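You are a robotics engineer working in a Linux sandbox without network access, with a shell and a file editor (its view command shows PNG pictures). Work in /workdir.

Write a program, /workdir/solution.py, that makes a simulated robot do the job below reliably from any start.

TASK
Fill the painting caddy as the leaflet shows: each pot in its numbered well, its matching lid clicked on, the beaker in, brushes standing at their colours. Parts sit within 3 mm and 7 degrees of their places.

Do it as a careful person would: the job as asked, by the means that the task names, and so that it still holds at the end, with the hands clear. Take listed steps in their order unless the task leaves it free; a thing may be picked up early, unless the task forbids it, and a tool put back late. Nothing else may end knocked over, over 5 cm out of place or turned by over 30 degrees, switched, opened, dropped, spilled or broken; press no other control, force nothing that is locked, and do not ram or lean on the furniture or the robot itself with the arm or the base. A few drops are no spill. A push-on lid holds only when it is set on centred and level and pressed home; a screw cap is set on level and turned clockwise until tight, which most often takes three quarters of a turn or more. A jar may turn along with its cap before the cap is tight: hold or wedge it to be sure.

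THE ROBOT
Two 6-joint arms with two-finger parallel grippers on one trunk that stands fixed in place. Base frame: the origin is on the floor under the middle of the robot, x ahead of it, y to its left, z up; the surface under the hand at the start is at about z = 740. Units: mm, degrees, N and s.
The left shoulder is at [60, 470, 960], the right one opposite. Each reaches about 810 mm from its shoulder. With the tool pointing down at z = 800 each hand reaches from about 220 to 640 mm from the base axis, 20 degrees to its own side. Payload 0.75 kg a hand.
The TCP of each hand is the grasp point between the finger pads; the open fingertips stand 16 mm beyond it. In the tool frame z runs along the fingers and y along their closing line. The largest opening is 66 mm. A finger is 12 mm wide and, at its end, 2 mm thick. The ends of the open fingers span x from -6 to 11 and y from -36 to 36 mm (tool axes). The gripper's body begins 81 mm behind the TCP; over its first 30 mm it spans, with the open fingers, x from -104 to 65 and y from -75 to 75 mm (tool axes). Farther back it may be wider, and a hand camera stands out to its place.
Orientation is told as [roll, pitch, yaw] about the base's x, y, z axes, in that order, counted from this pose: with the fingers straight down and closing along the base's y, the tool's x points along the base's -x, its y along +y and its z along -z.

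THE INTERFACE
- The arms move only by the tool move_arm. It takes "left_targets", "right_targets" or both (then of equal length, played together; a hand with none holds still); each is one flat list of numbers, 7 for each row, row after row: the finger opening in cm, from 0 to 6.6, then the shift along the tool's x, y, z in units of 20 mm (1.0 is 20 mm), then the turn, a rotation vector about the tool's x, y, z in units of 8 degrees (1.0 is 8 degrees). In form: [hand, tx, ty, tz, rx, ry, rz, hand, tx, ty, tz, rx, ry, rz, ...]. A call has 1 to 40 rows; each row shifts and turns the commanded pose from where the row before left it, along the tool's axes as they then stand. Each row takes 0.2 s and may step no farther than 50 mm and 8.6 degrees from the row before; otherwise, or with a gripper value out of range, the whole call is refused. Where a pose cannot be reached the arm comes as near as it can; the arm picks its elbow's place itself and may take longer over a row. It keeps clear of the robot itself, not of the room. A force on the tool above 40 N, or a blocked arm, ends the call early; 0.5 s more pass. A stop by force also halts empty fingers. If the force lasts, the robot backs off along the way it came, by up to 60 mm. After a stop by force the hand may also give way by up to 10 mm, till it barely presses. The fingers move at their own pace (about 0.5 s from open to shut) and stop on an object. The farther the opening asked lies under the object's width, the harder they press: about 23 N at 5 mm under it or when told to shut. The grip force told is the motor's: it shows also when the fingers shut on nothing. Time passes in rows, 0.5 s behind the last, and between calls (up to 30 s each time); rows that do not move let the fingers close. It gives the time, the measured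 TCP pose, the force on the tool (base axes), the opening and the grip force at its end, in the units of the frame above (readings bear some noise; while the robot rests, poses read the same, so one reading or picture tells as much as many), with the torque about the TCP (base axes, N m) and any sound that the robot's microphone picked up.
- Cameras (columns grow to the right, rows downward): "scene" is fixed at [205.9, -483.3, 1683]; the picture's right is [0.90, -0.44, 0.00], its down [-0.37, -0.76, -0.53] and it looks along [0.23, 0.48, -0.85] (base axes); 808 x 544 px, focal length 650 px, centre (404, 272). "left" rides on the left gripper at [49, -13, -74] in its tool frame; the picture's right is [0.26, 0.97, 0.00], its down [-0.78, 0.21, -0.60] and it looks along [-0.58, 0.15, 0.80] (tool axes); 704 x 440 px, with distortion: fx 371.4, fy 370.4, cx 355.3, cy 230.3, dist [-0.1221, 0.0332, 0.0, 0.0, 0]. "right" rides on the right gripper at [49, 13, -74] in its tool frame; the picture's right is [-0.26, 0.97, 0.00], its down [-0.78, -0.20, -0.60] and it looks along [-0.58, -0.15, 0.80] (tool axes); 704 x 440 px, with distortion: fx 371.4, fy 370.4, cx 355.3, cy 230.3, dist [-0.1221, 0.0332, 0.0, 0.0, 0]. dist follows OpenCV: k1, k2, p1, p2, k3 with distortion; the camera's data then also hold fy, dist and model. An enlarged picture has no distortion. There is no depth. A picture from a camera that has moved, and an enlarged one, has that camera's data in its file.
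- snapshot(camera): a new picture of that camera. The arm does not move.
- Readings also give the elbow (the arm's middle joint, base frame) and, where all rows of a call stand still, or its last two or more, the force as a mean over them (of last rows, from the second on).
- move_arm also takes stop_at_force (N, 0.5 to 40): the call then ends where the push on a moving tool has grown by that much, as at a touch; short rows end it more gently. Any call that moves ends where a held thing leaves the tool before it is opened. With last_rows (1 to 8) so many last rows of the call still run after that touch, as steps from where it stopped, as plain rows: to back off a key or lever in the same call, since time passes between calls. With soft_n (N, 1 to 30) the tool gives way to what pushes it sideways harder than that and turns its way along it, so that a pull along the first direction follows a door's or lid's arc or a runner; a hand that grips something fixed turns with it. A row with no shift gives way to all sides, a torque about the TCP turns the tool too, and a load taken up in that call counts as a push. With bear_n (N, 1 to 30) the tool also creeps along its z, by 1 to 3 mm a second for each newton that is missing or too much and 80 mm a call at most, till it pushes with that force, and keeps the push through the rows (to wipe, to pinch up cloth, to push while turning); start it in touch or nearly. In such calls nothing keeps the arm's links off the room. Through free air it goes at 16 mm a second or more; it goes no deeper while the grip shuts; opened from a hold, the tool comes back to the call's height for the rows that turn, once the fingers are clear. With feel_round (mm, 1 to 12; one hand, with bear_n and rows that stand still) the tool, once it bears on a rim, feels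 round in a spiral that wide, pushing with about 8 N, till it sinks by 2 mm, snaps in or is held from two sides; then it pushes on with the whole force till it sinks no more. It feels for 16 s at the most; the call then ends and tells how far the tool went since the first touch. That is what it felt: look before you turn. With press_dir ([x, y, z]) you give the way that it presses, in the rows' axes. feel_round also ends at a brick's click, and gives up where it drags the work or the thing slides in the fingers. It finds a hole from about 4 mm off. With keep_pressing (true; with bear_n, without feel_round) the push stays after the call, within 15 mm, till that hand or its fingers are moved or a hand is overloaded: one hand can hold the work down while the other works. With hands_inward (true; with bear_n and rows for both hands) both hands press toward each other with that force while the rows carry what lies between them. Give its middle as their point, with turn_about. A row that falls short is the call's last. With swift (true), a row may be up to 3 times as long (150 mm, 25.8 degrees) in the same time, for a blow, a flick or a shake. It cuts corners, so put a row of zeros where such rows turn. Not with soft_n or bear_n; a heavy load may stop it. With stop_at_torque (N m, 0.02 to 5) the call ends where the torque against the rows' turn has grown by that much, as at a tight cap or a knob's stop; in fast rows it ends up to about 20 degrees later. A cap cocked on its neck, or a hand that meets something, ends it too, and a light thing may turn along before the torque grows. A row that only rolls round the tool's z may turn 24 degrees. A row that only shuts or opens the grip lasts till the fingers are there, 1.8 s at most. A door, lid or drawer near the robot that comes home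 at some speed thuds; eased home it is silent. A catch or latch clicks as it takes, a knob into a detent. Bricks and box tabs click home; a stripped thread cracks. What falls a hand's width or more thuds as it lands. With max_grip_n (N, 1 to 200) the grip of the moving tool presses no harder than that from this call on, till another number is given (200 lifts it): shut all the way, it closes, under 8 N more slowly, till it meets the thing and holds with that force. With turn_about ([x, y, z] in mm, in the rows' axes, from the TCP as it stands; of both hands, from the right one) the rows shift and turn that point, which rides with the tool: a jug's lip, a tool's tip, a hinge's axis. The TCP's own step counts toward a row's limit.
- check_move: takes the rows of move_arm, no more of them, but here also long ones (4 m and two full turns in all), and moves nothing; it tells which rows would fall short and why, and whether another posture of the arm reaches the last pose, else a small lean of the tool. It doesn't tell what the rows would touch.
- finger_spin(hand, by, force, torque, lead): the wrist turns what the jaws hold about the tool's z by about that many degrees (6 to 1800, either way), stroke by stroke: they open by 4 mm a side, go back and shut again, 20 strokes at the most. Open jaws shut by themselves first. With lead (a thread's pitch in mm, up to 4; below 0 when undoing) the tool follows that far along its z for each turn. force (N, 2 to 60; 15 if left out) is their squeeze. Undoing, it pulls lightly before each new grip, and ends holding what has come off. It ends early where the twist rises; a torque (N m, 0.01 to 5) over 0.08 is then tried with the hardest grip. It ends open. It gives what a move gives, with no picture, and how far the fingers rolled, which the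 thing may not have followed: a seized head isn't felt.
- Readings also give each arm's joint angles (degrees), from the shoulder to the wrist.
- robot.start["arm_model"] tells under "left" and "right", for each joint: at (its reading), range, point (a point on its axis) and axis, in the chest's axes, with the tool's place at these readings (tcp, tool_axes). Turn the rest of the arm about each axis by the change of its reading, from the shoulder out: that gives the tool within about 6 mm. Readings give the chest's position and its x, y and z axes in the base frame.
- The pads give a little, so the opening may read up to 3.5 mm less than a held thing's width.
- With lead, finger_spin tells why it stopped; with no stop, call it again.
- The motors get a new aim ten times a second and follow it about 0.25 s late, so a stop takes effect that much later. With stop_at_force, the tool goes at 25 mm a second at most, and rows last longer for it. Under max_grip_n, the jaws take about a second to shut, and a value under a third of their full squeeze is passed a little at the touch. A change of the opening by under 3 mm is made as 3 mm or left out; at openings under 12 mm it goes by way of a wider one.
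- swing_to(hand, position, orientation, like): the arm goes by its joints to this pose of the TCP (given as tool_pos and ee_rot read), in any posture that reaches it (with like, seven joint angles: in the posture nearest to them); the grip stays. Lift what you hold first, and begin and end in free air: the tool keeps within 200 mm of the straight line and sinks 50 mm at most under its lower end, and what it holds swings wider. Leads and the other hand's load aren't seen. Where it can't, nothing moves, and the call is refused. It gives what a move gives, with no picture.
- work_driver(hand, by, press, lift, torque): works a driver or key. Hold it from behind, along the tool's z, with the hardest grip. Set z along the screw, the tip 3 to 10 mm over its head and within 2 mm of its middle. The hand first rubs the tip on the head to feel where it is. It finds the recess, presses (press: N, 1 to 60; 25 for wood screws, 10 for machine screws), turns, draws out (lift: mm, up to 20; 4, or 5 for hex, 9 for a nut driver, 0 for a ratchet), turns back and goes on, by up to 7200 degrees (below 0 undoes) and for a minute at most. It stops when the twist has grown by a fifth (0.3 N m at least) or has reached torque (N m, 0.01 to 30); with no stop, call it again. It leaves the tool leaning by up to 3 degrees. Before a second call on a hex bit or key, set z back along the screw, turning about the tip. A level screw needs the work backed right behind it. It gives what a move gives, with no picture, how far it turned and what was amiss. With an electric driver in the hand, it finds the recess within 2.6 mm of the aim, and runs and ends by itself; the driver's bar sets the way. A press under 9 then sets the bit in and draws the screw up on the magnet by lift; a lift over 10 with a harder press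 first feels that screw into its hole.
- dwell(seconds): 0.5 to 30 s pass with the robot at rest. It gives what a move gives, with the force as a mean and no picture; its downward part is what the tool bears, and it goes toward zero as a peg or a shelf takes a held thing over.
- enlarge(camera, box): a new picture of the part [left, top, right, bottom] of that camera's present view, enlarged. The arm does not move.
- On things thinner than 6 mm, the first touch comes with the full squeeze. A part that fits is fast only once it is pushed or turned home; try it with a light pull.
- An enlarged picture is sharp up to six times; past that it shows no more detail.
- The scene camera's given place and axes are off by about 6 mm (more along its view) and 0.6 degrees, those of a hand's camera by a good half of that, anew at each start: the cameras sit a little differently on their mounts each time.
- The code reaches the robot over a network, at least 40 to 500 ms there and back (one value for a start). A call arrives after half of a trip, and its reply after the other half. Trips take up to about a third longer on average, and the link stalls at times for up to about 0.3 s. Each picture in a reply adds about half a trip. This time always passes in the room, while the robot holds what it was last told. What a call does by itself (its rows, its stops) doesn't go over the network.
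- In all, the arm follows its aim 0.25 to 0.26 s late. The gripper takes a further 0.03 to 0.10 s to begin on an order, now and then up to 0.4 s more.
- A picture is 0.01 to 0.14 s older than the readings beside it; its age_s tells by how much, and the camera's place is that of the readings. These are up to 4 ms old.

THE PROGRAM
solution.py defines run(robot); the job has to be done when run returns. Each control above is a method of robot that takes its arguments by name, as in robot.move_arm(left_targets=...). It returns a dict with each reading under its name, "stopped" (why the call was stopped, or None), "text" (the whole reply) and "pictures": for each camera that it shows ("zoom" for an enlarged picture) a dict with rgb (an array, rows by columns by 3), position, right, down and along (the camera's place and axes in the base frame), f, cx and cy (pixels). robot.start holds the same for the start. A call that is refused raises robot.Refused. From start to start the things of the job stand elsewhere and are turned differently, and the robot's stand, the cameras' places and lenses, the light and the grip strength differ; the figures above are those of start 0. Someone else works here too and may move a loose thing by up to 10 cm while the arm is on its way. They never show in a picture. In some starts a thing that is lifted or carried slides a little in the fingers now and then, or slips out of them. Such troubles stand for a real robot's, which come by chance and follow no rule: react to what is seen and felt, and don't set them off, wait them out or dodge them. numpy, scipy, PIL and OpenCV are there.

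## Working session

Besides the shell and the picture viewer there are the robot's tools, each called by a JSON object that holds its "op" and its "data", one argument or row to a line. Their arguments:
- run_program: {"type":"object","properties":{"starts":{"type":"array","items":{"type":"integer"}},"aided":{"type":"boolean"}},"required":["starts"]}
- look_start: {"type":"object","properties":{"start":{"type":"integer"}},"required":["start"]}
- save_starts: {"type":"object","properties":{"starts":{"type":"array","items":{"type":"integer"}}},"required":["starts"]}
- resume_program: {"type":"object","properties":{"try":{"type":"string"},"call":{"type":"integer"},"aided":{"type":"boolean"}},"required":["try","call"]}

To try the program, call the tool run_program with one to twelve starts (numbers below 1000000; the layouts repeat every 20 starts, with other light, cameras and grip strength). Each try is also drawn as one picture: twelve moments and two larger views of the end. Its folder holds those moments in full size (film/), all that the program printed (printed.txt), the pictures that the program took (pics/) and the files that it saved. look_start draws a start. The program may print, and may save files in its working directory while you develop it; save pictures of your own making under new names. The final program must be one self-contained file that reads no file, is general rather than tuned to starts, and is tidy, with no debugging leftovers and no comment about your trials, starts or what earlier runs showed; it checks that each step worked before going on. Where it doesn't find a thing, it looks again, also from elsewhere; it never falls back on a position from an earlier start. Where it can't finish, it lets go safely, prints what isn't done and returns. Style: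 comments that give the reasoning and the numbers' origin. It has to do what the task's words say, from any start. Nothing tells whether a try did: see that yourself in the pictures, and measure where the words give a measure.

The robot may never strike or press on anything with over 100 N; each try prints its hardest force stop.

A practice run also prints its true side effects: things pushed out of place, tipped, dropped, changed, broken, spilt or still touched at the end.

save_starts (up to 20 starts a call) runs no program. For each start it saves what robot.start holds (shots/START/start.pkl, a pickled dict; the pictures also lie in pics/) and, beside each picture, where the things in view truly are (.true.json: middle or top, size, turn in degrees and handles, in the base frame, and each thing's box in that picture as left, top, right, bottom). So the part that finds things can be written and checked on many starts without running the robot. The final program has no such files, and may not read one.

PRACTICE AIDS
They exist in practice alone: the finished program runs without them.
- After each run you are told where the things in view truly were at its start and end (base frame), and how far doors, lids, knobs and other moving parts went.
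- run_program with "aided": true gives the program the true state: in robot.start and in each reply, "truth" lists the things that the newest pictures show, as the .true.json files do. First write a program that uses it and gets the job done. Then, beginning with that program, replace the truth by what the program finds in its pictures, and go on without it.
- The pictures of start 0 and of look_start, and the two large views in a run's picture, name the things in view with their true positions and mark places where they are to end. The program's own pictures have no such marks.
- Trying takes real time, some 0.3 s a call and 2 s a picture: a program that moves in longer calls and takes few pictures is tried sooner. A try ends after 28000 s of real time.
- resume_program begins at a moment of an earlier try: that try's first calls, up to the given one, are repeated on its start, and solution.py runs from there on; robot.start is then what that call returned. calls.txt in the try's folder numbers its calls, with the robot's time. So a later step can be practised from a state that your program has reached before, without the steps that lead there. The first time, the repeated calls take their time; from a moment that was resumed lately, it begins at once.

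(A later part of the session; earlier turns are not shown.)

```bash
cd /workdir; ls; wc -l src/*.py; cat src/10_geometry.py src/20_arm.py
```

```text
dev
pics
runs
shots
solution.py
src
start0
tmp
   122 src/10_geometry.py
   280 src/20_arm.py
   177 src/30_camera.py
   183 src/40_caddy.py
   280 src/50_things.py
    48 src/60_room.py
   248 src/70_cell.py
   433 src/80_job.py
   369 src/90_job.py
  2140 total
import itertools
import math

import cv2
import numpy as np

cv2.setNumThreads(1)
def log(*a): pass  #D
def mark(*a, **k): pass  #D
def dump(*a): pass  #D

# ---------------------------------------------------------------- geometry
# Lengths are in mm and angles in degrees throughout.

TABLE = 740.0
UP = np.array([0.0, 0.0, 1.0])
DEG = math.pi / 180


def vec(*values):
    return np.array(values, float)


def norm(v):
    return float(np.linalg.norm(v))


def unit(v):
    return v / (np.linalg.norm(v, axis=-1, keepdims=True) + 1e-12)


def cross(a, b):
    return a[..., [1, 2, 0]] * b[..., [2, 0, 1]] - a[..., [2, 0, 1]] * b[..., [1, 2, 0]]


def turn(v):
    """The rotation matrix of a rotation vector."""
    return cv2.Rodrigues(np.asarray(v, float) * DEG)[0]


def turn_vector(R):
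    return cv2.Rodrigues(np.ascontiguousarray(R))[0].ravel() / DEG


def rz(a):
    c, s = math.cos(a * DEG), math.sin(a * DEG)
    return np.array([[c, -s, 0], [s, c, 0], [0, 0, 1]])


def ry(a):
    c, s = math.cos(a * DEG), math.sin(a * DEG)
    return np.array([[c, 0, s], [0, 1, 0], [-s, 0, c]])


def bearing(v):
    return math.degrees(math.atan2(v[1], v[0]))


def wrap(a):
    return (a + 180) % 360 - 180


def angle_between(a, b):
    return math.degrees(math.atan2(norm(cross(a, b)), float(a @ b)))


def aligning(a, b):
    """The shortest turn that takes direction a to direction b."""
    return turn(unit(cross(a, b)) * angle_between(a, b))


def ring(n):
    """n unit vectors round the z axis."""
    a = (np.arange(n) + 0.5) * 2 * math.pi / n
    return np.c_[np.cos(a), np.sin(a), np.zeros(n)]


class Pose:
    """A frame: its origin p and its axes, the columns of R."""

    def __init__(self, p=(0, 0, 0), R=None):
        self.p = np.array(p, float)
        self.R = np.eye(3) if R is None else R

    def __mul__(self, other):
        return Pose(self.out(other.p), self.R @ other.R)

    def out(self, points):
        return np.asarray(points, float) @ self.R.T + self.p

    def into(self, points):
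        return (np.asarray(points, float) - self.p) @ self.R

    def inverse(self):
        return Pose(-self.p @ self.R, self.R.T)

    def nudged(self, x):
        """Shifted by x[:3] and turned about its own origin by x[3:], both along the outer axes."""
        return Pose(self.p + x[:3], turn(x[3:]) @ self.R)

    def minus(self, other):
        return np.r_[self.p - other.p, turn_vector(self.R @ other.R.T)]

    def shifted(self, d):
        return Pose(self.p + d, self.R)

    @property
    def axis(self):
        return self.R[:, 2]


class Trouble(Exception):
    """A step has not worked; the caller may try it afresh."""


class Lost(Trouble):
    """A thorough search has failed, so there is no use in trying again at once."""


class Stall(Trouble):
    """The arm has stopped short of a pose, as it may where its wrist passes through straight."""


# ---------------------------------------------------------------- the arms
# Link lengths and joint ranges are those of robot.start["arm_model"]. Joints are counted as on
# the right arm: waist, shoulder, elbow, forearm roll, wrist pitch, wrist roll.

UPPER_ARM, FOREARM, HAND = vec(60, 0, 300), 300.0, 199.7
JOINT_LOW = vec(-175, -104, 12, -175, -105, -175)     # under 12 the elbow would bend backward
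JOINT_HIGH = vec(175, 70, 178, 175, 126, 175)
FINGERS_DOWN = np.diag([-1.0, 1.0, -1.0])
OPEN = 66.0
STIFFNESS = vec(2, 4.3, 4.8, 1, 1.6, 0.5)             # N m a degree, measured by pressing on things


def camera_mount(sign):
    """The nominal hand camera in the tool frame: columns right, down, along."""
    axes = np.array([[-0.2560 * sign, 0.9667, 0], [-0.7757, -0.2053 * sign, -0.5967],
                     [-0.5769, -0.1528 * sign, 0.8024]]).T
    u, _, v = np.linalg.svd(axes)
    return Pose((48.7, 12.85 * sign, -73.7), u @ v)


def chain(shoulder, q):
    """The tool's pose at joint angles q, each joint's axis, and a point on each axis."""
    waist = rz(q[0])
    forearm = waist @ ry(q[1] + q[2])
    rolled = forearm @ rz(q[3])
    R = rolled @ ry(q[4]) @ rz(q[5])
    elbow = shoulder + waist @ ry(q[1]) @ UPPER_ARM
    wrist = elbow + FOREARM * forearm[:, 2]
    axes = np.array([UP, waist[:, 1], waist[:, 1], forearm[:, 2], rolled[:, 1], R[:, 2]])
    return Pose(wrist + HAND * R[:, 2], R), axes, np.array([shoulder, shoulder, elbow, wrist, wrist, wrist])


def jacobian(point, axes, pivots):
    """Shift of a point (rows 0-2) and turn (rows 3-5) for one degree of each joint."""
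    return np.vstack([cross(axes, point - pivots).T * DEG, axes.T])


class Arm:
    """One arm. Its methods deal in true joint angles and poses: readings plus calibrated offsets."""

    def __init__(self, robot, side):
        self.robot, self.side = robot, side
        self.sign = 1 if side == "right" else -1
        self.shoulder = vec(60, -470 * self.sign, 960)
        self.offsets = np.zeros(6)
        self.mount = camera_mount(self.sign)
        self.casts = []                     # its camera's colour cast in each picture
        self.opening = OPEN
        self.slip = np.zeros(6)             # the way each joint last moved
        self.band_gain = np.ones(6)
        self.clicked = False
        self.held = None                    # the thing in the fingers
        self.hold = None                    # its pose in the tool frame
        self.read(robot.start)
        self.command = self.q_read - self.droop(self.q_read)[0]

    def read(self, reply):
        """Joint angles are told to 0.1 degree only, a millimetre at the hand: the pose refines them."""
        told = np.array(reply[self.side + "_joint angles"], float)[[0, 1, 3, 4, 5, 6]]
        told[[0, 3, 5]] *= self.sign
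        roll, pitch, yaw = reply[self.side + "_ee_rot"]
        pose = Pose(reply[self.side + "_tool_pos"], rz(yaw) @ ry(pitch) @ turn((roll, 0, 0)) @ FINGERS_DOWN)
        tool, axes, pivots = chain(self.shoulder, told)
        J = jacobian(tool.p, axes, pivots)
        self.q_read = told + np.linalg.solve(J.T @ J + np.eye(6), J.T @ pose.minus(tool))
        self.width = reply[self.side + "_grip_width"]
        self.force = np.array(reply.get(self.side + "_mean force", reply[self.side + "_wrist_force"]), float)

    @property
    def q(self):
        return self.q_read + self.offsets

    def tool(self, q=None):
        return chain(self.shoulder, self.q if q is None else q)[0]

    def eye(self, q=None):
        return self.tool(q) * self.mount

    def has_dropped(self):
        return self.held is not None and self.width < 2 * self.held.shape.radius - 7

    # ---- postures

    def joints(self, pose):
        """Joint angles for a pose of the tool, the elbow up; None if it is out of reach."""
        d = pose.out((0, 0, -HAND)) - self.shoulder
        out, span, upper = norm(d[:2]), norm(d), norm(UPPER_ARM)
        if out < 60 or not 100 < span < upper + FOREARM:
            return None
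        line = math.degrees(math.atan2(out, d[2]))
        upper_angle = line - math.degrees(math.acos((span ** 2 + upper ** 2 - FOREARM ** 2) / (2 * span * upper)))
        fore_angle = line + math.degrees(math.acos((span ** 2 + FOREARM ** 2 - upper ** 2) / (2 * span * FOREARM)))
        shoulder = upper_angle - math.degrees(math.atan2(UPPER_ARM[0], UPPER_ARM[2]))
        wrist = (rz(bearing(d)) @ ry(fore_angle)).T @ pose.R
        roll = (bearing(wrist[:, 2]) + 90) % 180 - 90
        wrist = rz(-roll) @ wrist
        return vec(bearing(d), shoulder, fore_angle - shoulder, roll,
                   bearing(wrist[[2, 0], 2]), bearing(wrist[1, [1, 0]]))

    def posture(self, point, lean, grip=(0, 0, 0), swing=0.0, roll=0.0):
        """Joint angles that put the tool's point `grip` at `point`. The tool leans away from the shoulder
        by `lean`, is turned about the vertical by `swing` and about its own axis by `roll`."""
        R = ry(180 - lean) @ rz(roll)
        d = point - self.shoulder
        aside = math.degrees(math.asin(np.clip((R @ grip)[1] / norm(d[:2]), -1, 1)))
        R = rz(bearing(d) - aside + swing) @ R
        return self.joints(Pose(point - R @ grip, R))

    def raised(self, q, height):
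        """Posture q lifted to about that height by the shoulder alone, which is always within reach;
        the wrist keeps the tool's lean."""
        tool = self.tool(q)
        if tool.p[2] >= height:
            return q
        wrist = tool.out((0, 0, -HAND)) - self.shoulder
        high = min(wrist[2] + height - tool.p[2], 0.8 * norm(wrist))
        lifted = rz(bearing(wrist)) @ vec(math.sqrt(norm(wrist) ** 2 - high ** 2), 0, high)
        return self.solve(q, tool.shifted(lifted - wrist), free=0.1)

    def solve(self, q, goal, grip=(0, 0, 0), free=1.0):
        """Joint angles near q that put the point `grip` where it is with the tool at `goal`, and turn
        the tool as there. With a small `free` the turn about the vertical matters little, as for round
        things; that spares the forearm wide swings where the wrist is nearly straight."""
        q, target = q.copy(), goal.out(grip)
        weight = vec(1, 1, 1, 2, 2, 2 * free)
        roll = q[3]
        for _ in range(25):
            tool, axes, pivots = chain(self.shoulder, q)
            point = tool.out(grip)
            J = jacobian(point, axes, pivots) * weight[:, None]
            error = np.r_[target - point, turn_vector(goal.R @ tool.R.T)] * weight
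            H, g = J.T @ J + 1e-3 * np.eye(6), J.T @ error
            H[3, 3] += 0.01
            g[3] += 0.01 * (roll - q[3])
            step = np.linalg.solve(H, g)
            q += step * min(1.0, 12 / (abs(step).max() + 1e-9))
            if abs(step).max() < 0.005:
                break
        return q

    def spare(self, q):
        """How many degrees posture q stays inside the joints' ranges."""
        if q is None:
            return -99.0
        told = q - self.offsets
        return float(min((told - JOINT_LOW).min(), (JOINT_HIGH - told).min(), (q[2] - JOINT_LOW[2]) / 3))

    def line(self, q, shift, grip=(0, 0, 0), step=6.0):
        """Postures along a straight shift of the tool from posture q, the end included."""
        start, n = self.tool(q), max(1, math.ceil(norm(shift) / step))
        path = []
        for i in range(1, n + 1):
            q = self.solve(q, start.shifted(np.asarray(shift, float) * i / n), grip, free=0.3)
            path.append(q)
        return path

    def sweep(self, q0, q1, step=40.0):
        """Postures from q0 to q1, joint by joint, easing in and out so that a load is not jolted."""
        tools = [self.tool(q0 + (q1 - q0) * t) for t in np.linspace(0, 1, 5)]
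        moves = np.array([b.minus(a) for a, b in zip(tools, tools[1:])])
        rows = 4 * max(np.linalg.norm(moves[:, :3], axis=1).max() / step,
                       np.linalg.norm(moves[:, 3:], axis=1).max() / 7.5)
        n = math.ceil(rows) + (2 if rows > 1 else 0)
        pace = np.minimum(1, np.minimum(np.arange(1, n + 1), np.arange(n, 0, -1)) / 3)
        return [q0 + (q1 - q0) * t for t in np.cumsum(pace) / pace.sum()] if n else [q1]

    # ---- driving soft joints

    def droop(self, q):
        """How far each joint sags beyond its command, and half the width of its friction band.
        Both were measured in slow to-and-fro moves; they grow with the links' level reach."""
        upper = norm(UPPER_ARM) * math.sin((q[1] + 11.3) * DEG)
        fore = FOREARM * math.sin((q[1] + q[2]) * DEG)
        tool, axes, _ = chain(self.shoulder, q)
        hand = HAND * axes @ cross(UP, tool.axis)
        sag = vec(0, 0.0033 * upper + 0.0018 * fore, 0.0017 * fore, 0, 0, 0) + vec(0, 0.0009, 0.0005, 0.003, 0.002, 0) * hand
        band = vec(0.27, 0.27, 0.27, 0.17, 0.15, 0.2) + 0.42 * abs(sag)
        return sag, band * self.band_gain

    def lead(self, q, force, grip):
        """What to add to the commands at posture q for the point `grip` to push with `force`."""
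        tool, axes, pivots = chain(self.shoulder, q)
        return jacobian(tool.out(grip), axes, pivots)[:3].T @ force / DEG / 1000 / STIFFNESS

    def follow(self, path, opening=None, touching=False, lead=0.0):
        """Pass through the postures, a row each. A joint trails its command by its friction band,
        so the command leads by as much in the way the joint is going. `lead` adds to every command."""
        if self.has_dropped():
            raise Trouble(f"the {self.held} has slipped out")
        if opening is not None:
            self.opening = opening
        start, last, commands = self.q_read, self.q_read, []
        for q in path:
            q = q - self.offsets
            sag, band = self.droop(q)
            moving = abs(q - last) > 0.025
            self.slip = np.where(moving, np.sign(q - last), self.slip)
            last = np.where(moving, q, last)
            commands.append(q - sag + band * self.slip + lead)
        self.send(commands + commands[-1:])
        if not touching:
            self.learn(start, self.slip)

    def learn(self, start, slip):
        """Rows are relative, so the command is known only by reckoning. A joint that has just slid lies
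        at the edge of its friction band, which tells where its command really is."""
        sag, band = self.droop(self.q_read)
        slid = (self.q_read - start) * slip > 0.08
        miss = self.q_read - sag + band * slip - self.command
        outside = np.sign(miss) * np.maximum(0, abs(self.q_read - sag - self.command) - band - 0.1)
        self.command = self.command + np.where(slid, 0.5 * miss, 0.7 * outside)
        self.band_gain = np.clip(self.band_gain - 0.08 * slid * np.clip(miss * slip / band, -1, 1), 0.5, 1.6)

    def send(self, commands):
        """Play joint commands as rows within the limits of 50 mm and 8.6 degrees."""
        rows, q = [], self.command
        pose = chain(self.shoulder, q)[0]
        for goal in commands:
            goal = np.clip(goal, JOINT_LOW + 0.3, JOINT_HIGH - 0.3)
            move = chain(self.shoulder, goal)[0].minus(pose)
            n = max(1, math.ceil(max(norm(move[:3]) / 45, norm(move[3:]) / 8)))
            for i in range(1, n + 1):
                there = chain(self.shoulder, q + (goal - q) * i / n)[0]
                rows.append([self.opening / 10, *(pose.into(there.p) / 20), *(turn_vector(pose.R.T @ there.R) / 8)])
                pose = there
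            q = goal
        self.command = q
        for i in range(0, len(rows), 40):
            reply = self.robot.move_arm(**{self.side + "_targets": [float(v) for row in rows[i:i + 40] for v in row]})
            self.read(reply)
            self.clicked |= any(sound in str(reply.get("heard")) for sound in ("snap", "click"))
            if reply.get("heard") or reply["stopped"] or "reach" in reply["text"]: log("HEARD", reply.get("heard"), "STOP", reply["stopped"], [l for l in reply["text"].splitlines() if "reach" in l])  #D
            if reply["stopped"] or "out of reach" in reply["text"]:
                # The robot has set its command back to about where the arm stands.
                self.command = self.q_read - self.droop(self.q_read)[0]
                self.slip = np.zeros(6)
                raise Trouble(reply["stopped"]) if reply["stopped"] else Stall("the arm has stopped short")

    def shift(self, by, grip=(0, 0, 0), step=12.0, **how):
        self.follow(self.line(self.q, by, grip, step), **how)

    def relax(self):
        """Take all push out of the commands, so that the hand does not jump when it lets go."""
        self.send([self.q_read - self.droop(self.q_read)[0]])

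    def set_fingers(self, opening):
        """A row that only works the grip lasts till the fingers are there."""
        self.opening = opening
        self.send([self.command])

    def settle(self, q, grip=(0, 0, 0), within=0.7, tries=6, weight=(1, 1, 1)):
        """Trim the point `grip` to where posture q has it; give what is left of the error."""
        goal = self.tool(q)
        for attempt in range(tries + 1):
            tool, axes, pivots = chain(self.shoulder, self.q)
            error = goal.out(grip) - tool.out(grip)
            tilt = turn_vector(goal.R @ tool.R.T)
            if attempt == tries or (norm(error * weight) < within and norm(tilt[:2]) < 1.2):
                return error
            if norm(tilt[:2]) > 1.0 or norm(error) > 6:
                step = self.solve(self.q, goal, grip, free=0.1) - self.q
            else:
                # The wrist's small joints move in jerks; the three large ones do the fine work.
                J = jacobian(tool.out(grip), axes, pivots)[:3, :3]
                step = np.r_[np.linalg.solve(J.T @ J + 0.3 * np.eye(3), J.T @ error), 0, 0, 0]
            self.creep(step)

    def creep(self, step):
        """A small step: a joint going on its way needs just that step, one turning back crosses its band."""
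        start = self.q_read
        sag, band = self.droop(start)
        way = np.where(abs(step) > 0.025, np.sign(step), 0)
        ahead = (self.command + sag - start) * way
        lead = np.where(way == self.slip, np.clip(ahead, band - 0.1, band + 0.3), band - 0.05)
        command = np.where(way != 0, start + step - sag + lead * way, self.command)
        self.slip = np.where(way != 0, way, self.slip)
        self.send([command])
        self.learn(start, way)
```

```bash
cd /workdir; cat src/80_job.py
```

```text
# ---------------------------------------------------------------- handling things

# How high over a thing's foot the fingertips take it: a lid just clear of the table, a pot by the part
# that stays above its well, the beaker near its rim, a brush by its thick part and high enough for the
# hand to clear the beaker.
GRIP_HEIGHT = {LID: 3.0, POT: 20.5, BEAKER: 52.0, BRUSH: 88.0}
# Degrees that the joints must have left in the caddy; to press a lid on, the commands lead by about 4.
SPARE = {POT: 2.0, BEAKER: 2.0, LID: 5.0, BRUSH: 2.0}
# Level distances from the shoulder up to which the left arm fills a well with its hand leaning about
# 40 degrees at most, and the right arm a brush hole with 60.
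EASY_REACH = {POT: 705.0, LID: 705.0, BEAKER: 712.0, BRUSH: 755.0}
LEANS = range(12, 56, 2)
SWINGS = (0, 15, -15, 30, -30, 45, -45, 65, -65, 90, -90)
WRIST_BEND = 10.0       # with the wrist straighter than this, turning aside would swing the forearm round


def fingertip(lean):
    """The point of the fingertips' edge that should be beside an upright thing's axis. The fingers touch
    with their tips, and a leaning one with its lower corner."""
    return vec(3.9 + 3.8 * np.clip(lean / 30, -1, 1), 0, 16)


def pinch(lean, depth):
    """The point between the fingers that lies `depth` above the lower corner of their 10 mm wide tips."""
    return vec(3.9, 0, 16 - (depth - 4.9 * abs(math.sin(lean * DEG))) / math.cos(lean * DEG))


def shakiness(q):
    """The arm's aim wavers by about half a millimetre. This is the factor by which the elbow, straight at
    11.3 degrees, answers to that; with the other joints stuck in their friction it reaches the hand."""
    return 1 / math.sin((q[2] - 11.3) / 2 * DEG)


def opening_for(shape):
    return min(OPEN, 2 * shape.radius + (14 if shape is BRUSH else 18))


def pivoted(pose, tool, R):
    """The pose of a held thing after it has turned by R about the fingertips."""
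    pivot = tool.out((4, 0, 12))
    return Pose(pivot + R @ (pose.p - pivot), R @ pose.R)


def on_table(point):
    return vec(point[0], point[1], TABLE)


class Grip:
    """A way to take a thing: the posture there, the point between the fingers, and the posture at its goal."""

    def __init__(self, arm, here, point, there):
        self.arm, self.here, self.point, self.there = arm, here, point, there


class Handler(Cell):

    # ---- choosing a grip

    def leeway(self, arm, q, shape, room):
        """How clear of other things the open hand stays on its last 40 mm to posture q."""
        points, tool = hand_points(arm, opening_for(shape)), arm.tool(q)
        gap = room.gap(np.vstack([tool.out(points - (0, 0, back)) for back in (0, 12, 25, 40)]), table=False)
        return min(gap, tool.out(points[48:])[:, 2].min() - TABLE)

    def approach(self, arm, shape, foot, lean, room, spare, point=None):
        """The posture in which the hand is round an upright thing at `foot`, turned to be clear of the rest."""
        point, best = fingertip(lean) if point is None else point, (2.0, None)
        for swing in SWINGS:
            q = arm.posture(foot + GRIP_HEIGHT[shape] * UP, lean, point, swing)
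            if arm.spare(q) < spare or (swing and abs(q[4]) < WRIST_BEND):
                continue
            gap = self.leeway(arm, q, shape, room)
            if gap > (4 if shape is BRUSH else 7):
                return q
            if gap > best[0]:
                best = (gap, q)
        return best[1]

    def plan(self, arm, thing, foot, spare=1.5):
        """The best grip by which the arm can both take a round thing and stand it at `foot`, or None. The
        thing stays upright only if the hand leans alike at both. More lean bends the elbow and so steadies
        the hand, but brings its body near the table; at a reach of 700 mm this balance gives 40 degrees."""
        room = self.room([thing] + [pot for pot in self.pots if pot.placed and pot.colour == thing.colour])
        best = (math.inf, None)
        for lean in LEANS:
            if (lean / 30) ** 2 + 1.5 > best[0]:
                break
            there = self.approach(arm, thing.shape, foot, lean, room, spare)
            here = None if there is None else self.approach(arm, thing.shape, thing.pose.p, lean, room, 0.7)
            if here is not None:
                cost = (lean / 30) ** 2 + max(shakiness(there), 0.7 * shakiness(here))
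                if cost < best[0]:
                    best = (cost, Grip(arm, here, fingertip(lean), there))
        return best[1]

    def free_spots(self, thing, near, keep_off=()):
        """Spots on the table with room for a round thing and the fingers, the nearest first."""
        room = self.room([thing])
        room.boxes += keep_off
        spots = [vec(x, y, TABLE) for x in range(320, 660, 20) for y in range(-300, 561, 20)]
        spots.sort(key=lambda spot: norm(spot - near))
        return (spot for spot in spots if room.gap(spot + body_points(thing.shape), table=False) > 24)

    def can_take(self, thing, without=()):
        """Whether an arm could get its fingers round a round thing if those others were not there."""
        room = self.room([thing, *without])
        return any(self.approach(arm, thing.shape, thing.pose.p, lean, room, 0.7) is not None
                   for arm in self.arms for lean in LEANS)

    def plan_relay(self, thing, keep_off=()):
        """A grip and a free spot that bring a round thing within easy reach of the left arm, or None."""
        spots = self.free_spots(thing, vec(400, np.clip(thing.pose.p[1], 0, 500), TABLE), keep_off)
        spots = (spot for spot in spots if norm(spot - thing.pose.p) > 30 and 290 < norm((spot - self.left.shoulder)[:2]) < 620)
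        for spot in itertools.islice(spots, 25 if self.can_take(thing) else 0):
            for arm in sorted(self.arms, key=lambda arm: norm(arm.shoulder - thing.pose.p)):
                grip = self.plan(arm, thing, spot)
                if grip:
                    return grip, spot
        return None

    # ---- taking and putting down

    def hover(self, thing, grip):
        """Look at a round thing from just behind the grip; tell whether it is still about there."""
        arm, was = grip.arm, thing.pose
        tool = arm.tool(grip.here)
        # From this far back along the fingers the camera sees the whole of it.
        back = tool.shifted(-(52 + 0.5 * thing.shape.height) * tool.axis)
        self.travel(arm, arm.solve(grip.here, back, free=0.3), opening_for(thing.shape))
        view = self.look(arm)
        fit = max((thing.shape.fit([view], was, (4, 4, 1, 0.2, 0.2, 0.01), off) for off in (2.5, 5)), key=lambda f: f.agree)
        log("  hover", fit.agree, fit.visible, fit.pose.p - was.p, colour_of(view, thing.shape, fit.pose))  #D
        if fit.share > 0.65 and colour_of(view, thing.shape, fit.pose) in (thing.colour, None):
            thing.pose, thing.seen_from = fit.pose, norm(view.pose.p - was.p)
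            return True
        thing.pose = None
        self.find(thing, was.p)
        return False

    def find(self, thing, near=None):
        """Look for a thing round where it was, then on the caddy, then all over the table."""
        if near is not None:
            arm = min(self.arms, key=lambda arm: norm(arm.shoulder - near))
            for distance, lean in ((330, 0), (400, 20)):
                if not thing.pose:
                    self.notice(self.look_at(arm, on_table(near), distance, lean), self.loose(), on_table(near), 220)
        if not thing.pose and thing.shape is not BRUSH:
            self.find_on_caddy(thing)
        if not thing.pose:
            self.survey([thing])
        if not thing.pose:
            raise Lost(f"the {thing} is not to be seen")

    def find_on_caddy(self, thing):
        """A thing that has fallen may stand in a well or on the plate, a lid also on a pot or another lid."""
        levels = (PLATE[2] - WELL_DEPTH, PLATE[2]) + ((45.5, 55) if thing.shape is LID else ())
        fits = []
        for x in (-80, 0, 80):
            centre = self.caddy.out((x, 0, 0))
            view = self.look_at(self.left, centre + 40 * UP, 240, 15)
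            for level in levels:
                fits += [fit for colour, fit in spot_round(view, thing.shape, centre + level * UP, 100)
                         if colour == thing.colour and (abs(self.caddy.into(fit.pose.p)[:2]) < PLATE[:2]).all()]
        if fits:
            log("  on caddy", [(f.agree, f.visible, self.caddy.into(f.pose.p)) for f in fits])  #D
            thing.pose = max(fits, key=lambda f: f.agree * f.share).pose

    def close_in(self, arm, q, point, depth):
        """Bring the open fingers to where they have `depth` left to go down, along their own length."""
        goal = arm.tool(q)
        before = goal.shifted(depth / goal.axis[2] * goal.axis + 4 * UP)
        arm.follow(arm.sweep(arm.q, arm.solve(q, before, point, free=0.3), 16))

    def reach_to(self, thing, grip):
        """Put the open fingers round the thing. A last look, while they are still above it, makes sure
        that neither comes down on it."""
        arm, shape = grip.arm, thing.shape
        self.close_in(arm, grip.here, grip.point, 14 if shape is BRUSH else shape.height - GRIP_HEIGHT[shape] + 3)
        view = self.look(arm)
        fit = shape.fit([view], thing.pose, (2, 2, 1, 0.3, 0.3, 0.3), 2.5)
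        log("  close", fit.agree, fit.visible, fit.pose.minus(thing.pose), colour_of(view, shape, fit.pose))  #D
        if fit.share < 0.55:
            raise Trouble(f"the {thing} is no longer before the fingers")
        arm.follow(arm.sweep(arm.q, grip.here, 8), touching=True)

    def shut_on(self, arm, q, point, width):
        """Trim the hand to posture q and shut the fingers on something of that width."""
        miss = arm.settle(q, point, within=1.3, tries=3)
        if norm(miss) > 2.5:
            miss = arm.settle(q, point, within=2.0, tries=5)
        if norm(miss) > 3.5:
            raise Trouble("the fingers do not get to their place")
        arm.relax()
        arm.set_fingers(0)
        log("  shut", miss, arm.width)  #D
        if abs(arm.width - (width - 1.5)) > 3.5:        # the pads give by up to 3.5 mm
            raise Trouble("the fingers have not closed on what they should")

    def take(self, thing, grip):
        """With the open fingers round the thing, shut them and lift it."""
        arm = grip.arm
        self.shut_on(arm, grip.here, grip.point, 2 * thing.shape.radius)
        # The fingers have pushed it to their middle and square to them.
        hold = arm.tool().inverse() * thing.pose
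        along = hold.into(grip.point)[2]
        R = aligning(hold.axis, hold.axis * (1, 0, 1)) @ hold.R
        arm.held, arm.hold = thing, Pose(hold.out((0, 0, along)) * (1, 0, 1) - along * R[:, 2], R)
        arm.clicked = False
        arm.shift(20 * UP, grip.point, 6)

    def see_hold(self, arm, view):
        """Measure how the thing lies in the fingers, for it may have slid. A wide search can take one edge
        for its neighbour, so what it finds has to be clearly better than the near match."""
        thing, tool = arm.held, arm.tool()
        expected, best = tool * arm.hold, None
        guesses = [(0, 0, 1.2), (0, 0, 2.5)] + [(down, tip, 2.5) for tip in (0, 8, -8, 16, -16) for down in (3, 6, 0, 10, -3)]
        for down, tip, off in guesses:
            start = pivoted(expected, tool, turn(tip * tool.R[:, 1])).shifted(-down * UP)
            fit = thing.shape.fit([view], start, (3, 3, 3, 3, 3, 0.01), off)
            if not best or fit.agree > best.agree * (1.2 if down or tip else 1) + 2:
                best = fit
            if best.share > 0.8:
                break
        log("  hold", best.agree, best.visible, down, tip, best.pose.minus(expected), arm.width)  #D
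        if best.share < 0.55:
            raise Trouble(f"the {thing} is not in the fingers as it should be")
        arm.hold = tool.inverse() * best.pose
        view.hide(best.pose.out(body_points(thing.shape)), margin=6)

    def upright_at(self, arm, q, foot):
        """The posture near q in which the held thing stands upright with its foot at `foot`."""
        tool = arm.tool(q)
        R = aligning((tool * arm.hold).axis, UP) @ tool.R
        q = arm.solve(q, Pose(foot - R @ arm.hold.p, R), arm.hold.p, free=0.05)
        if arm.spare(q) < 0 or norm(arm.tool(q).out(arm.hold.p) - foot) > 0.5:
            raise Trouble(f"the {arm.held} cannot be brought there as it is held")
        return q

    def push_down(self, arm, q, force, point=None):
        """Go to posture q, where the held thing should rest, and push it down. Gives how far it is above there."""
        start, point = arm.q, arm.hold.p if point is None else point
        n = max(1, math.ceil(norm(arm.tool(q).p - arm.tool().p) / 3))
        arm.follow([start + (q - start) * (i + 1) / n for i in range(n)], touching=True,
                   lead=arm.lead(q, -force * UP, point))
        miss = arm.tool().out(point) - arm.tool(q).out(point)
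        log("  pushed", force, miss, arm.force, arm.width, arm.clicked)  #D
        return miss[2]

    def let_go(self, arm, more=13.0):
        thing = arm.held
        arm.relax()
        thing.pose, thing.seen_from = arm.tool() * arm.hold, math.inf
        arm.set_fingers(min(OPEN, arm.width + more))
        arm.held = None

    def draw_back(self, arm):
        arm.shift(4 * UP - 55 * arm.tool().axis, step=14)

    def set_down(self, arm, q, spot):
        """Stand the held thing on the table."""
        thing = arm.held
        self.travel(arm, self.upright_at(arm, q, spot + 18 * UP), step=32)
        self.see_hold(arm, self.look(arm))
        arm.follow(arm.sweep(arm.q, self.upright_at(arm, q, spot + 4 * UP), 8))
        self.push_down(arm, self.upright_at(arm, q, spot), 1.5)
        self.let_go(arm)
        thing.pose = Pose(on_table(thing.pose.p))
        self.draw_back(arm)

    def relay(self, thing, keep_off=()):
        """Move a round thing to a free spot."""
        for _ in range(5):
            way = self.plan_relay(thing, keep_off)
            if not way:
                self.make_room(thing, keep_off)
                continue
            grip, spot = way
            log("relay", thing, grip.arm.side, spot)  #D
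            grip = self.plan(grip.arm, thing, spot) if self.hover(thing, grip) else None
            if grip:
                self.reach_to(thing, grip)
                self.take(thing, grip)
                return self.set_down(grip.arm, grip.there, spot)
        raise Trouble(f"the {thing} cannot be moved")

    def make_room(self, thing, keep_off):
        """Move away a neighbour that hems a thing in: one that would set it free, else the nearest."""
        def distance(other):
            return norm(other.pose.p - thing.pose.p)

        keep_off = [*keep_off, (thing.pose, vec(-70, -70, 0), vec(70, 70, 70))]
        near = [other for other in self.loose()
                if other is not thing and other.shape is not BRUSH and other.pose and distance(other) < 160]
        for other in sorted(near, key=lambda other: (not self.can_take(thing, [other]), distance(other))):
            if self.plan_relay(other, keep_off):
                log("make room for", thing, other)  #D
                return self.relay(other, keep_off)
        raise Trouble(f"the {thing} is out of reach or hemmed in")

    def fetch_round(self, thing):
        """Get a round thing into the left hand, leaning as its place requires."""
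        seen = False
        for _ in range(7):
            left, right = (norm((thing.pose.p - arm.shoulder)[:2]) for arm in self.arms)
            far = left > max(right, EASY_REACH[thing.shape])
            grip = None if far else self.plan(self.left, thing, self.caddy.out(thing.place), SPARE[thing.shape])
            if not grip:
                self.relay(thing)
                seen = False
            elif seen:
                log("fetch", thing, grip.here, grip.there)  #D
                self.reach_to(thing, grip)
                self.take(thing, grip)
                return grip
            else:
                seen = self.hover(thing, grip)
        raise Trouble(f"the {thing} does not stay where it is seen")

    # ---- brushes
    # A brush is taken lying and stood bristles up, so the hand leans 90 degrees more at the hole than where
    # it takes it. To reach the hole it must take it leaning back, which it can only near the shoulder.

    def over_brush(self, pose, lean, point):
        """The posture with `point` on a lying brush; a positive lean points the fingers toward the bristles."""
        R = rz(bearing(pose.axis)) @ ry(180 - lean)
        return self.right.joints(Pose(pose.out((0, 0, GRIP_HEIGHT[BRUSH])) - R @ point, R))

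    def plan_brush(self, brush, pose, room):
        """A grip on the brush lying at `pose` with which it can be stood in its hole, or None."""
        arm = self.right
        depth = min(7.5, pose.p[2] - TABLE - 1.7)       # the fingertips stay off the table, or the rack's floor
        for lean in (-30, -35, -25, -40, -20, -15):
            point = pinch(lean, depth)
            here = self.over_brush(pose, lean, point)
            if arm.spare(here) > 2 and abs(here[4]) > WRIST_BEND and self.leeway(arm, here, BRUSH, room) > 3:
                there = self.approach(arm, BRUSH, self.caddy.out(brush.place), 90 + lean, room, SPARE[BRUSH], point)
                if there is not None:
                    return Grip(arm, here, point, there)
        return None

    def free_beds(self, brush):
        """Poses on a free part of the table from which the brush can be taken for its hole."""
        room, below = self.room([brush]), on_table(self.right.shoulder) + BRUSH.radius * UP
        for out, direction in itertools.product((410, 370, 450), (20, 35, 5, 50, -5)):
            pose = lying(below + (out - GRIP_HEIGHT[BRUSH]) * rz(direction)[:, 0], direction)
            if (pose.p[0] > 310 and room.gap(pose.out(body_points(BRUSH)), table=False) > 30
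                    and self.plan_brush(brush, pose, room)):
                yield pose

    def plan_brush_relay(self, brush, room):
        """A grip that takes the brush from where it lies to one of those poses."""
        arm = self.right
        for pose in self.free_beds(brush):
            for lean in sorted(range(-40, 51, 5), key=lambda lean: abs(lean + 5)):
                point = pinch(lean, BRUSH.radius - 1.7)
                here, there = (self.over_brush(at, lean, point) for at in (brush.pose, pose))
                if all(arm.spare(q) > 2 and abs(q[4]) > WRIST_BEND and self.leeway(arm, q, BRUSH, room) > 3 for q in (here, there)):
                    return Grip(arm, here, point, there)
        raise Trouble(f"the {brush} is out of reach or hemmed in")

    def see_brush(self, brush):
        """Find the lying brush afresh in a close picture that shows the whole of it."""
        brushes = [brush] + [other for other in self.brushes if other is not brush and not other.placed]
        for distance in (200, 240, 280, 220, 260):
            middle, height = brush.pose.out((0, 0, 70)), brush.lies_at
            view = self.look_at(self.right, middle, distance, -10)
            brush.seen_from = math.inf
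            if brush in self.notice(view, brushes, on_table(middle), 130):
                if norm(brush.pose.out((0, 0, 70)) - middle) < 25 and brush.lies_at == height:
                    return
            elif distance == 280:
                brush.pose = None
                self.find(brush, middle)

    def hover_brush(self, brush, grip):
        """Look at the brush from just behind the grip; tell whether it is still there."""
        arm, tool = self.right, self.right.tool(grip.here)
        self.travel(arm, arm.solve(grip.here, tool.shifted(-45 * tool.axis)), opening_for(BRUSH))
        fit = BRUSH.fit([self.look(arm)], brush.pose, (3, 3, 1, 0.5, 0.5, 1.5), 3)
        log("  hover", fit.agree, fit.visible, fit.pose.minus(brush.pose))  #D
        if fit.share > 0.7:
            brush.pose = fit.pose
        return fit.share > 0.7

    def lay_down(self, q):
        """Lay the held brush on the table near posture q. It would roll, so the fingers stay round it."""
        arm, brush = self.right, self.right.held

        def level(height):
            tool, middle = arm.tool(q), arm.hold.out((0, 0, 78))        # the middle of its thick part
            axis = (tool * arm.hold).axis
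            R = aligning(axis, axis * (1, 1, 0)) @ tool.R
            return arm.solve(q, Pose(on_table(tool.out(middle)) + (BRUSH.radius + height) * UP - R @ middle, R), middle, 0.3)

        self.travel(arm, level(20), step=32)
        self.see_hold(arm, self.look(arm))
        arm.follow(arm.sweep(arm.q, level(4), 8))
        self.push_down(arm, level(0), 1, arm.hold.out((0, 0, 78)))
        self.let_go(arm, 10)
        brush.lies_at = BRUSH.radius
        brush.pose = lying(on_table(brush.pose.p) + BRUSH.radius * UP, bearing(brush.pose.axis))

    def fetch_brush(self, brush):
        """Get a brush into the right hand, leaning as its hole requires."""
        arm, room = self.right, self.room([brush], rack=False)

        def any_grip():
            direct = self.plan_brush(brush, brush.pose, room)
            return direct or self.plan_brush_relay(brush, room), bool(direct)

        for _ in range(4):
            self.see_brush(brush)
            if self.hover_brush(brush, any_grip()[0]):
                break
        else:
            raise Trouble(f"the {brush} does not stay where it is seen")
        grip, direct = any_grip()
        log("fetch", brush, direct, grip.here, grip.there)  #D
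        self.reach_to(brush, grip)
        self.take(brush, grip)
        if not direct:
            self.lay_down(grip.there)
            grip = self.plan_brush(brush, brush.pose, room)
            if not grip:
                raise Trouble(f"the {brush} has not come to lie as planned")
            # Tip the hand back over it, the fingertips a little off the table.
            first, last = (90 - angle_between(arm.tool(q).axis, brush.pose.axis) for q in (arm.q, grip.here))
            arm.follow([self.over_brush(brush.pose.shifted(2 * UP), lean, pinch(lean, BRUSH.radius - 1.7))
                        for lean in np.linspace(first, last, 2 + int(abs(last - first) / 4))], touching=True)
            self.take(brush, grip)
        return grip
```

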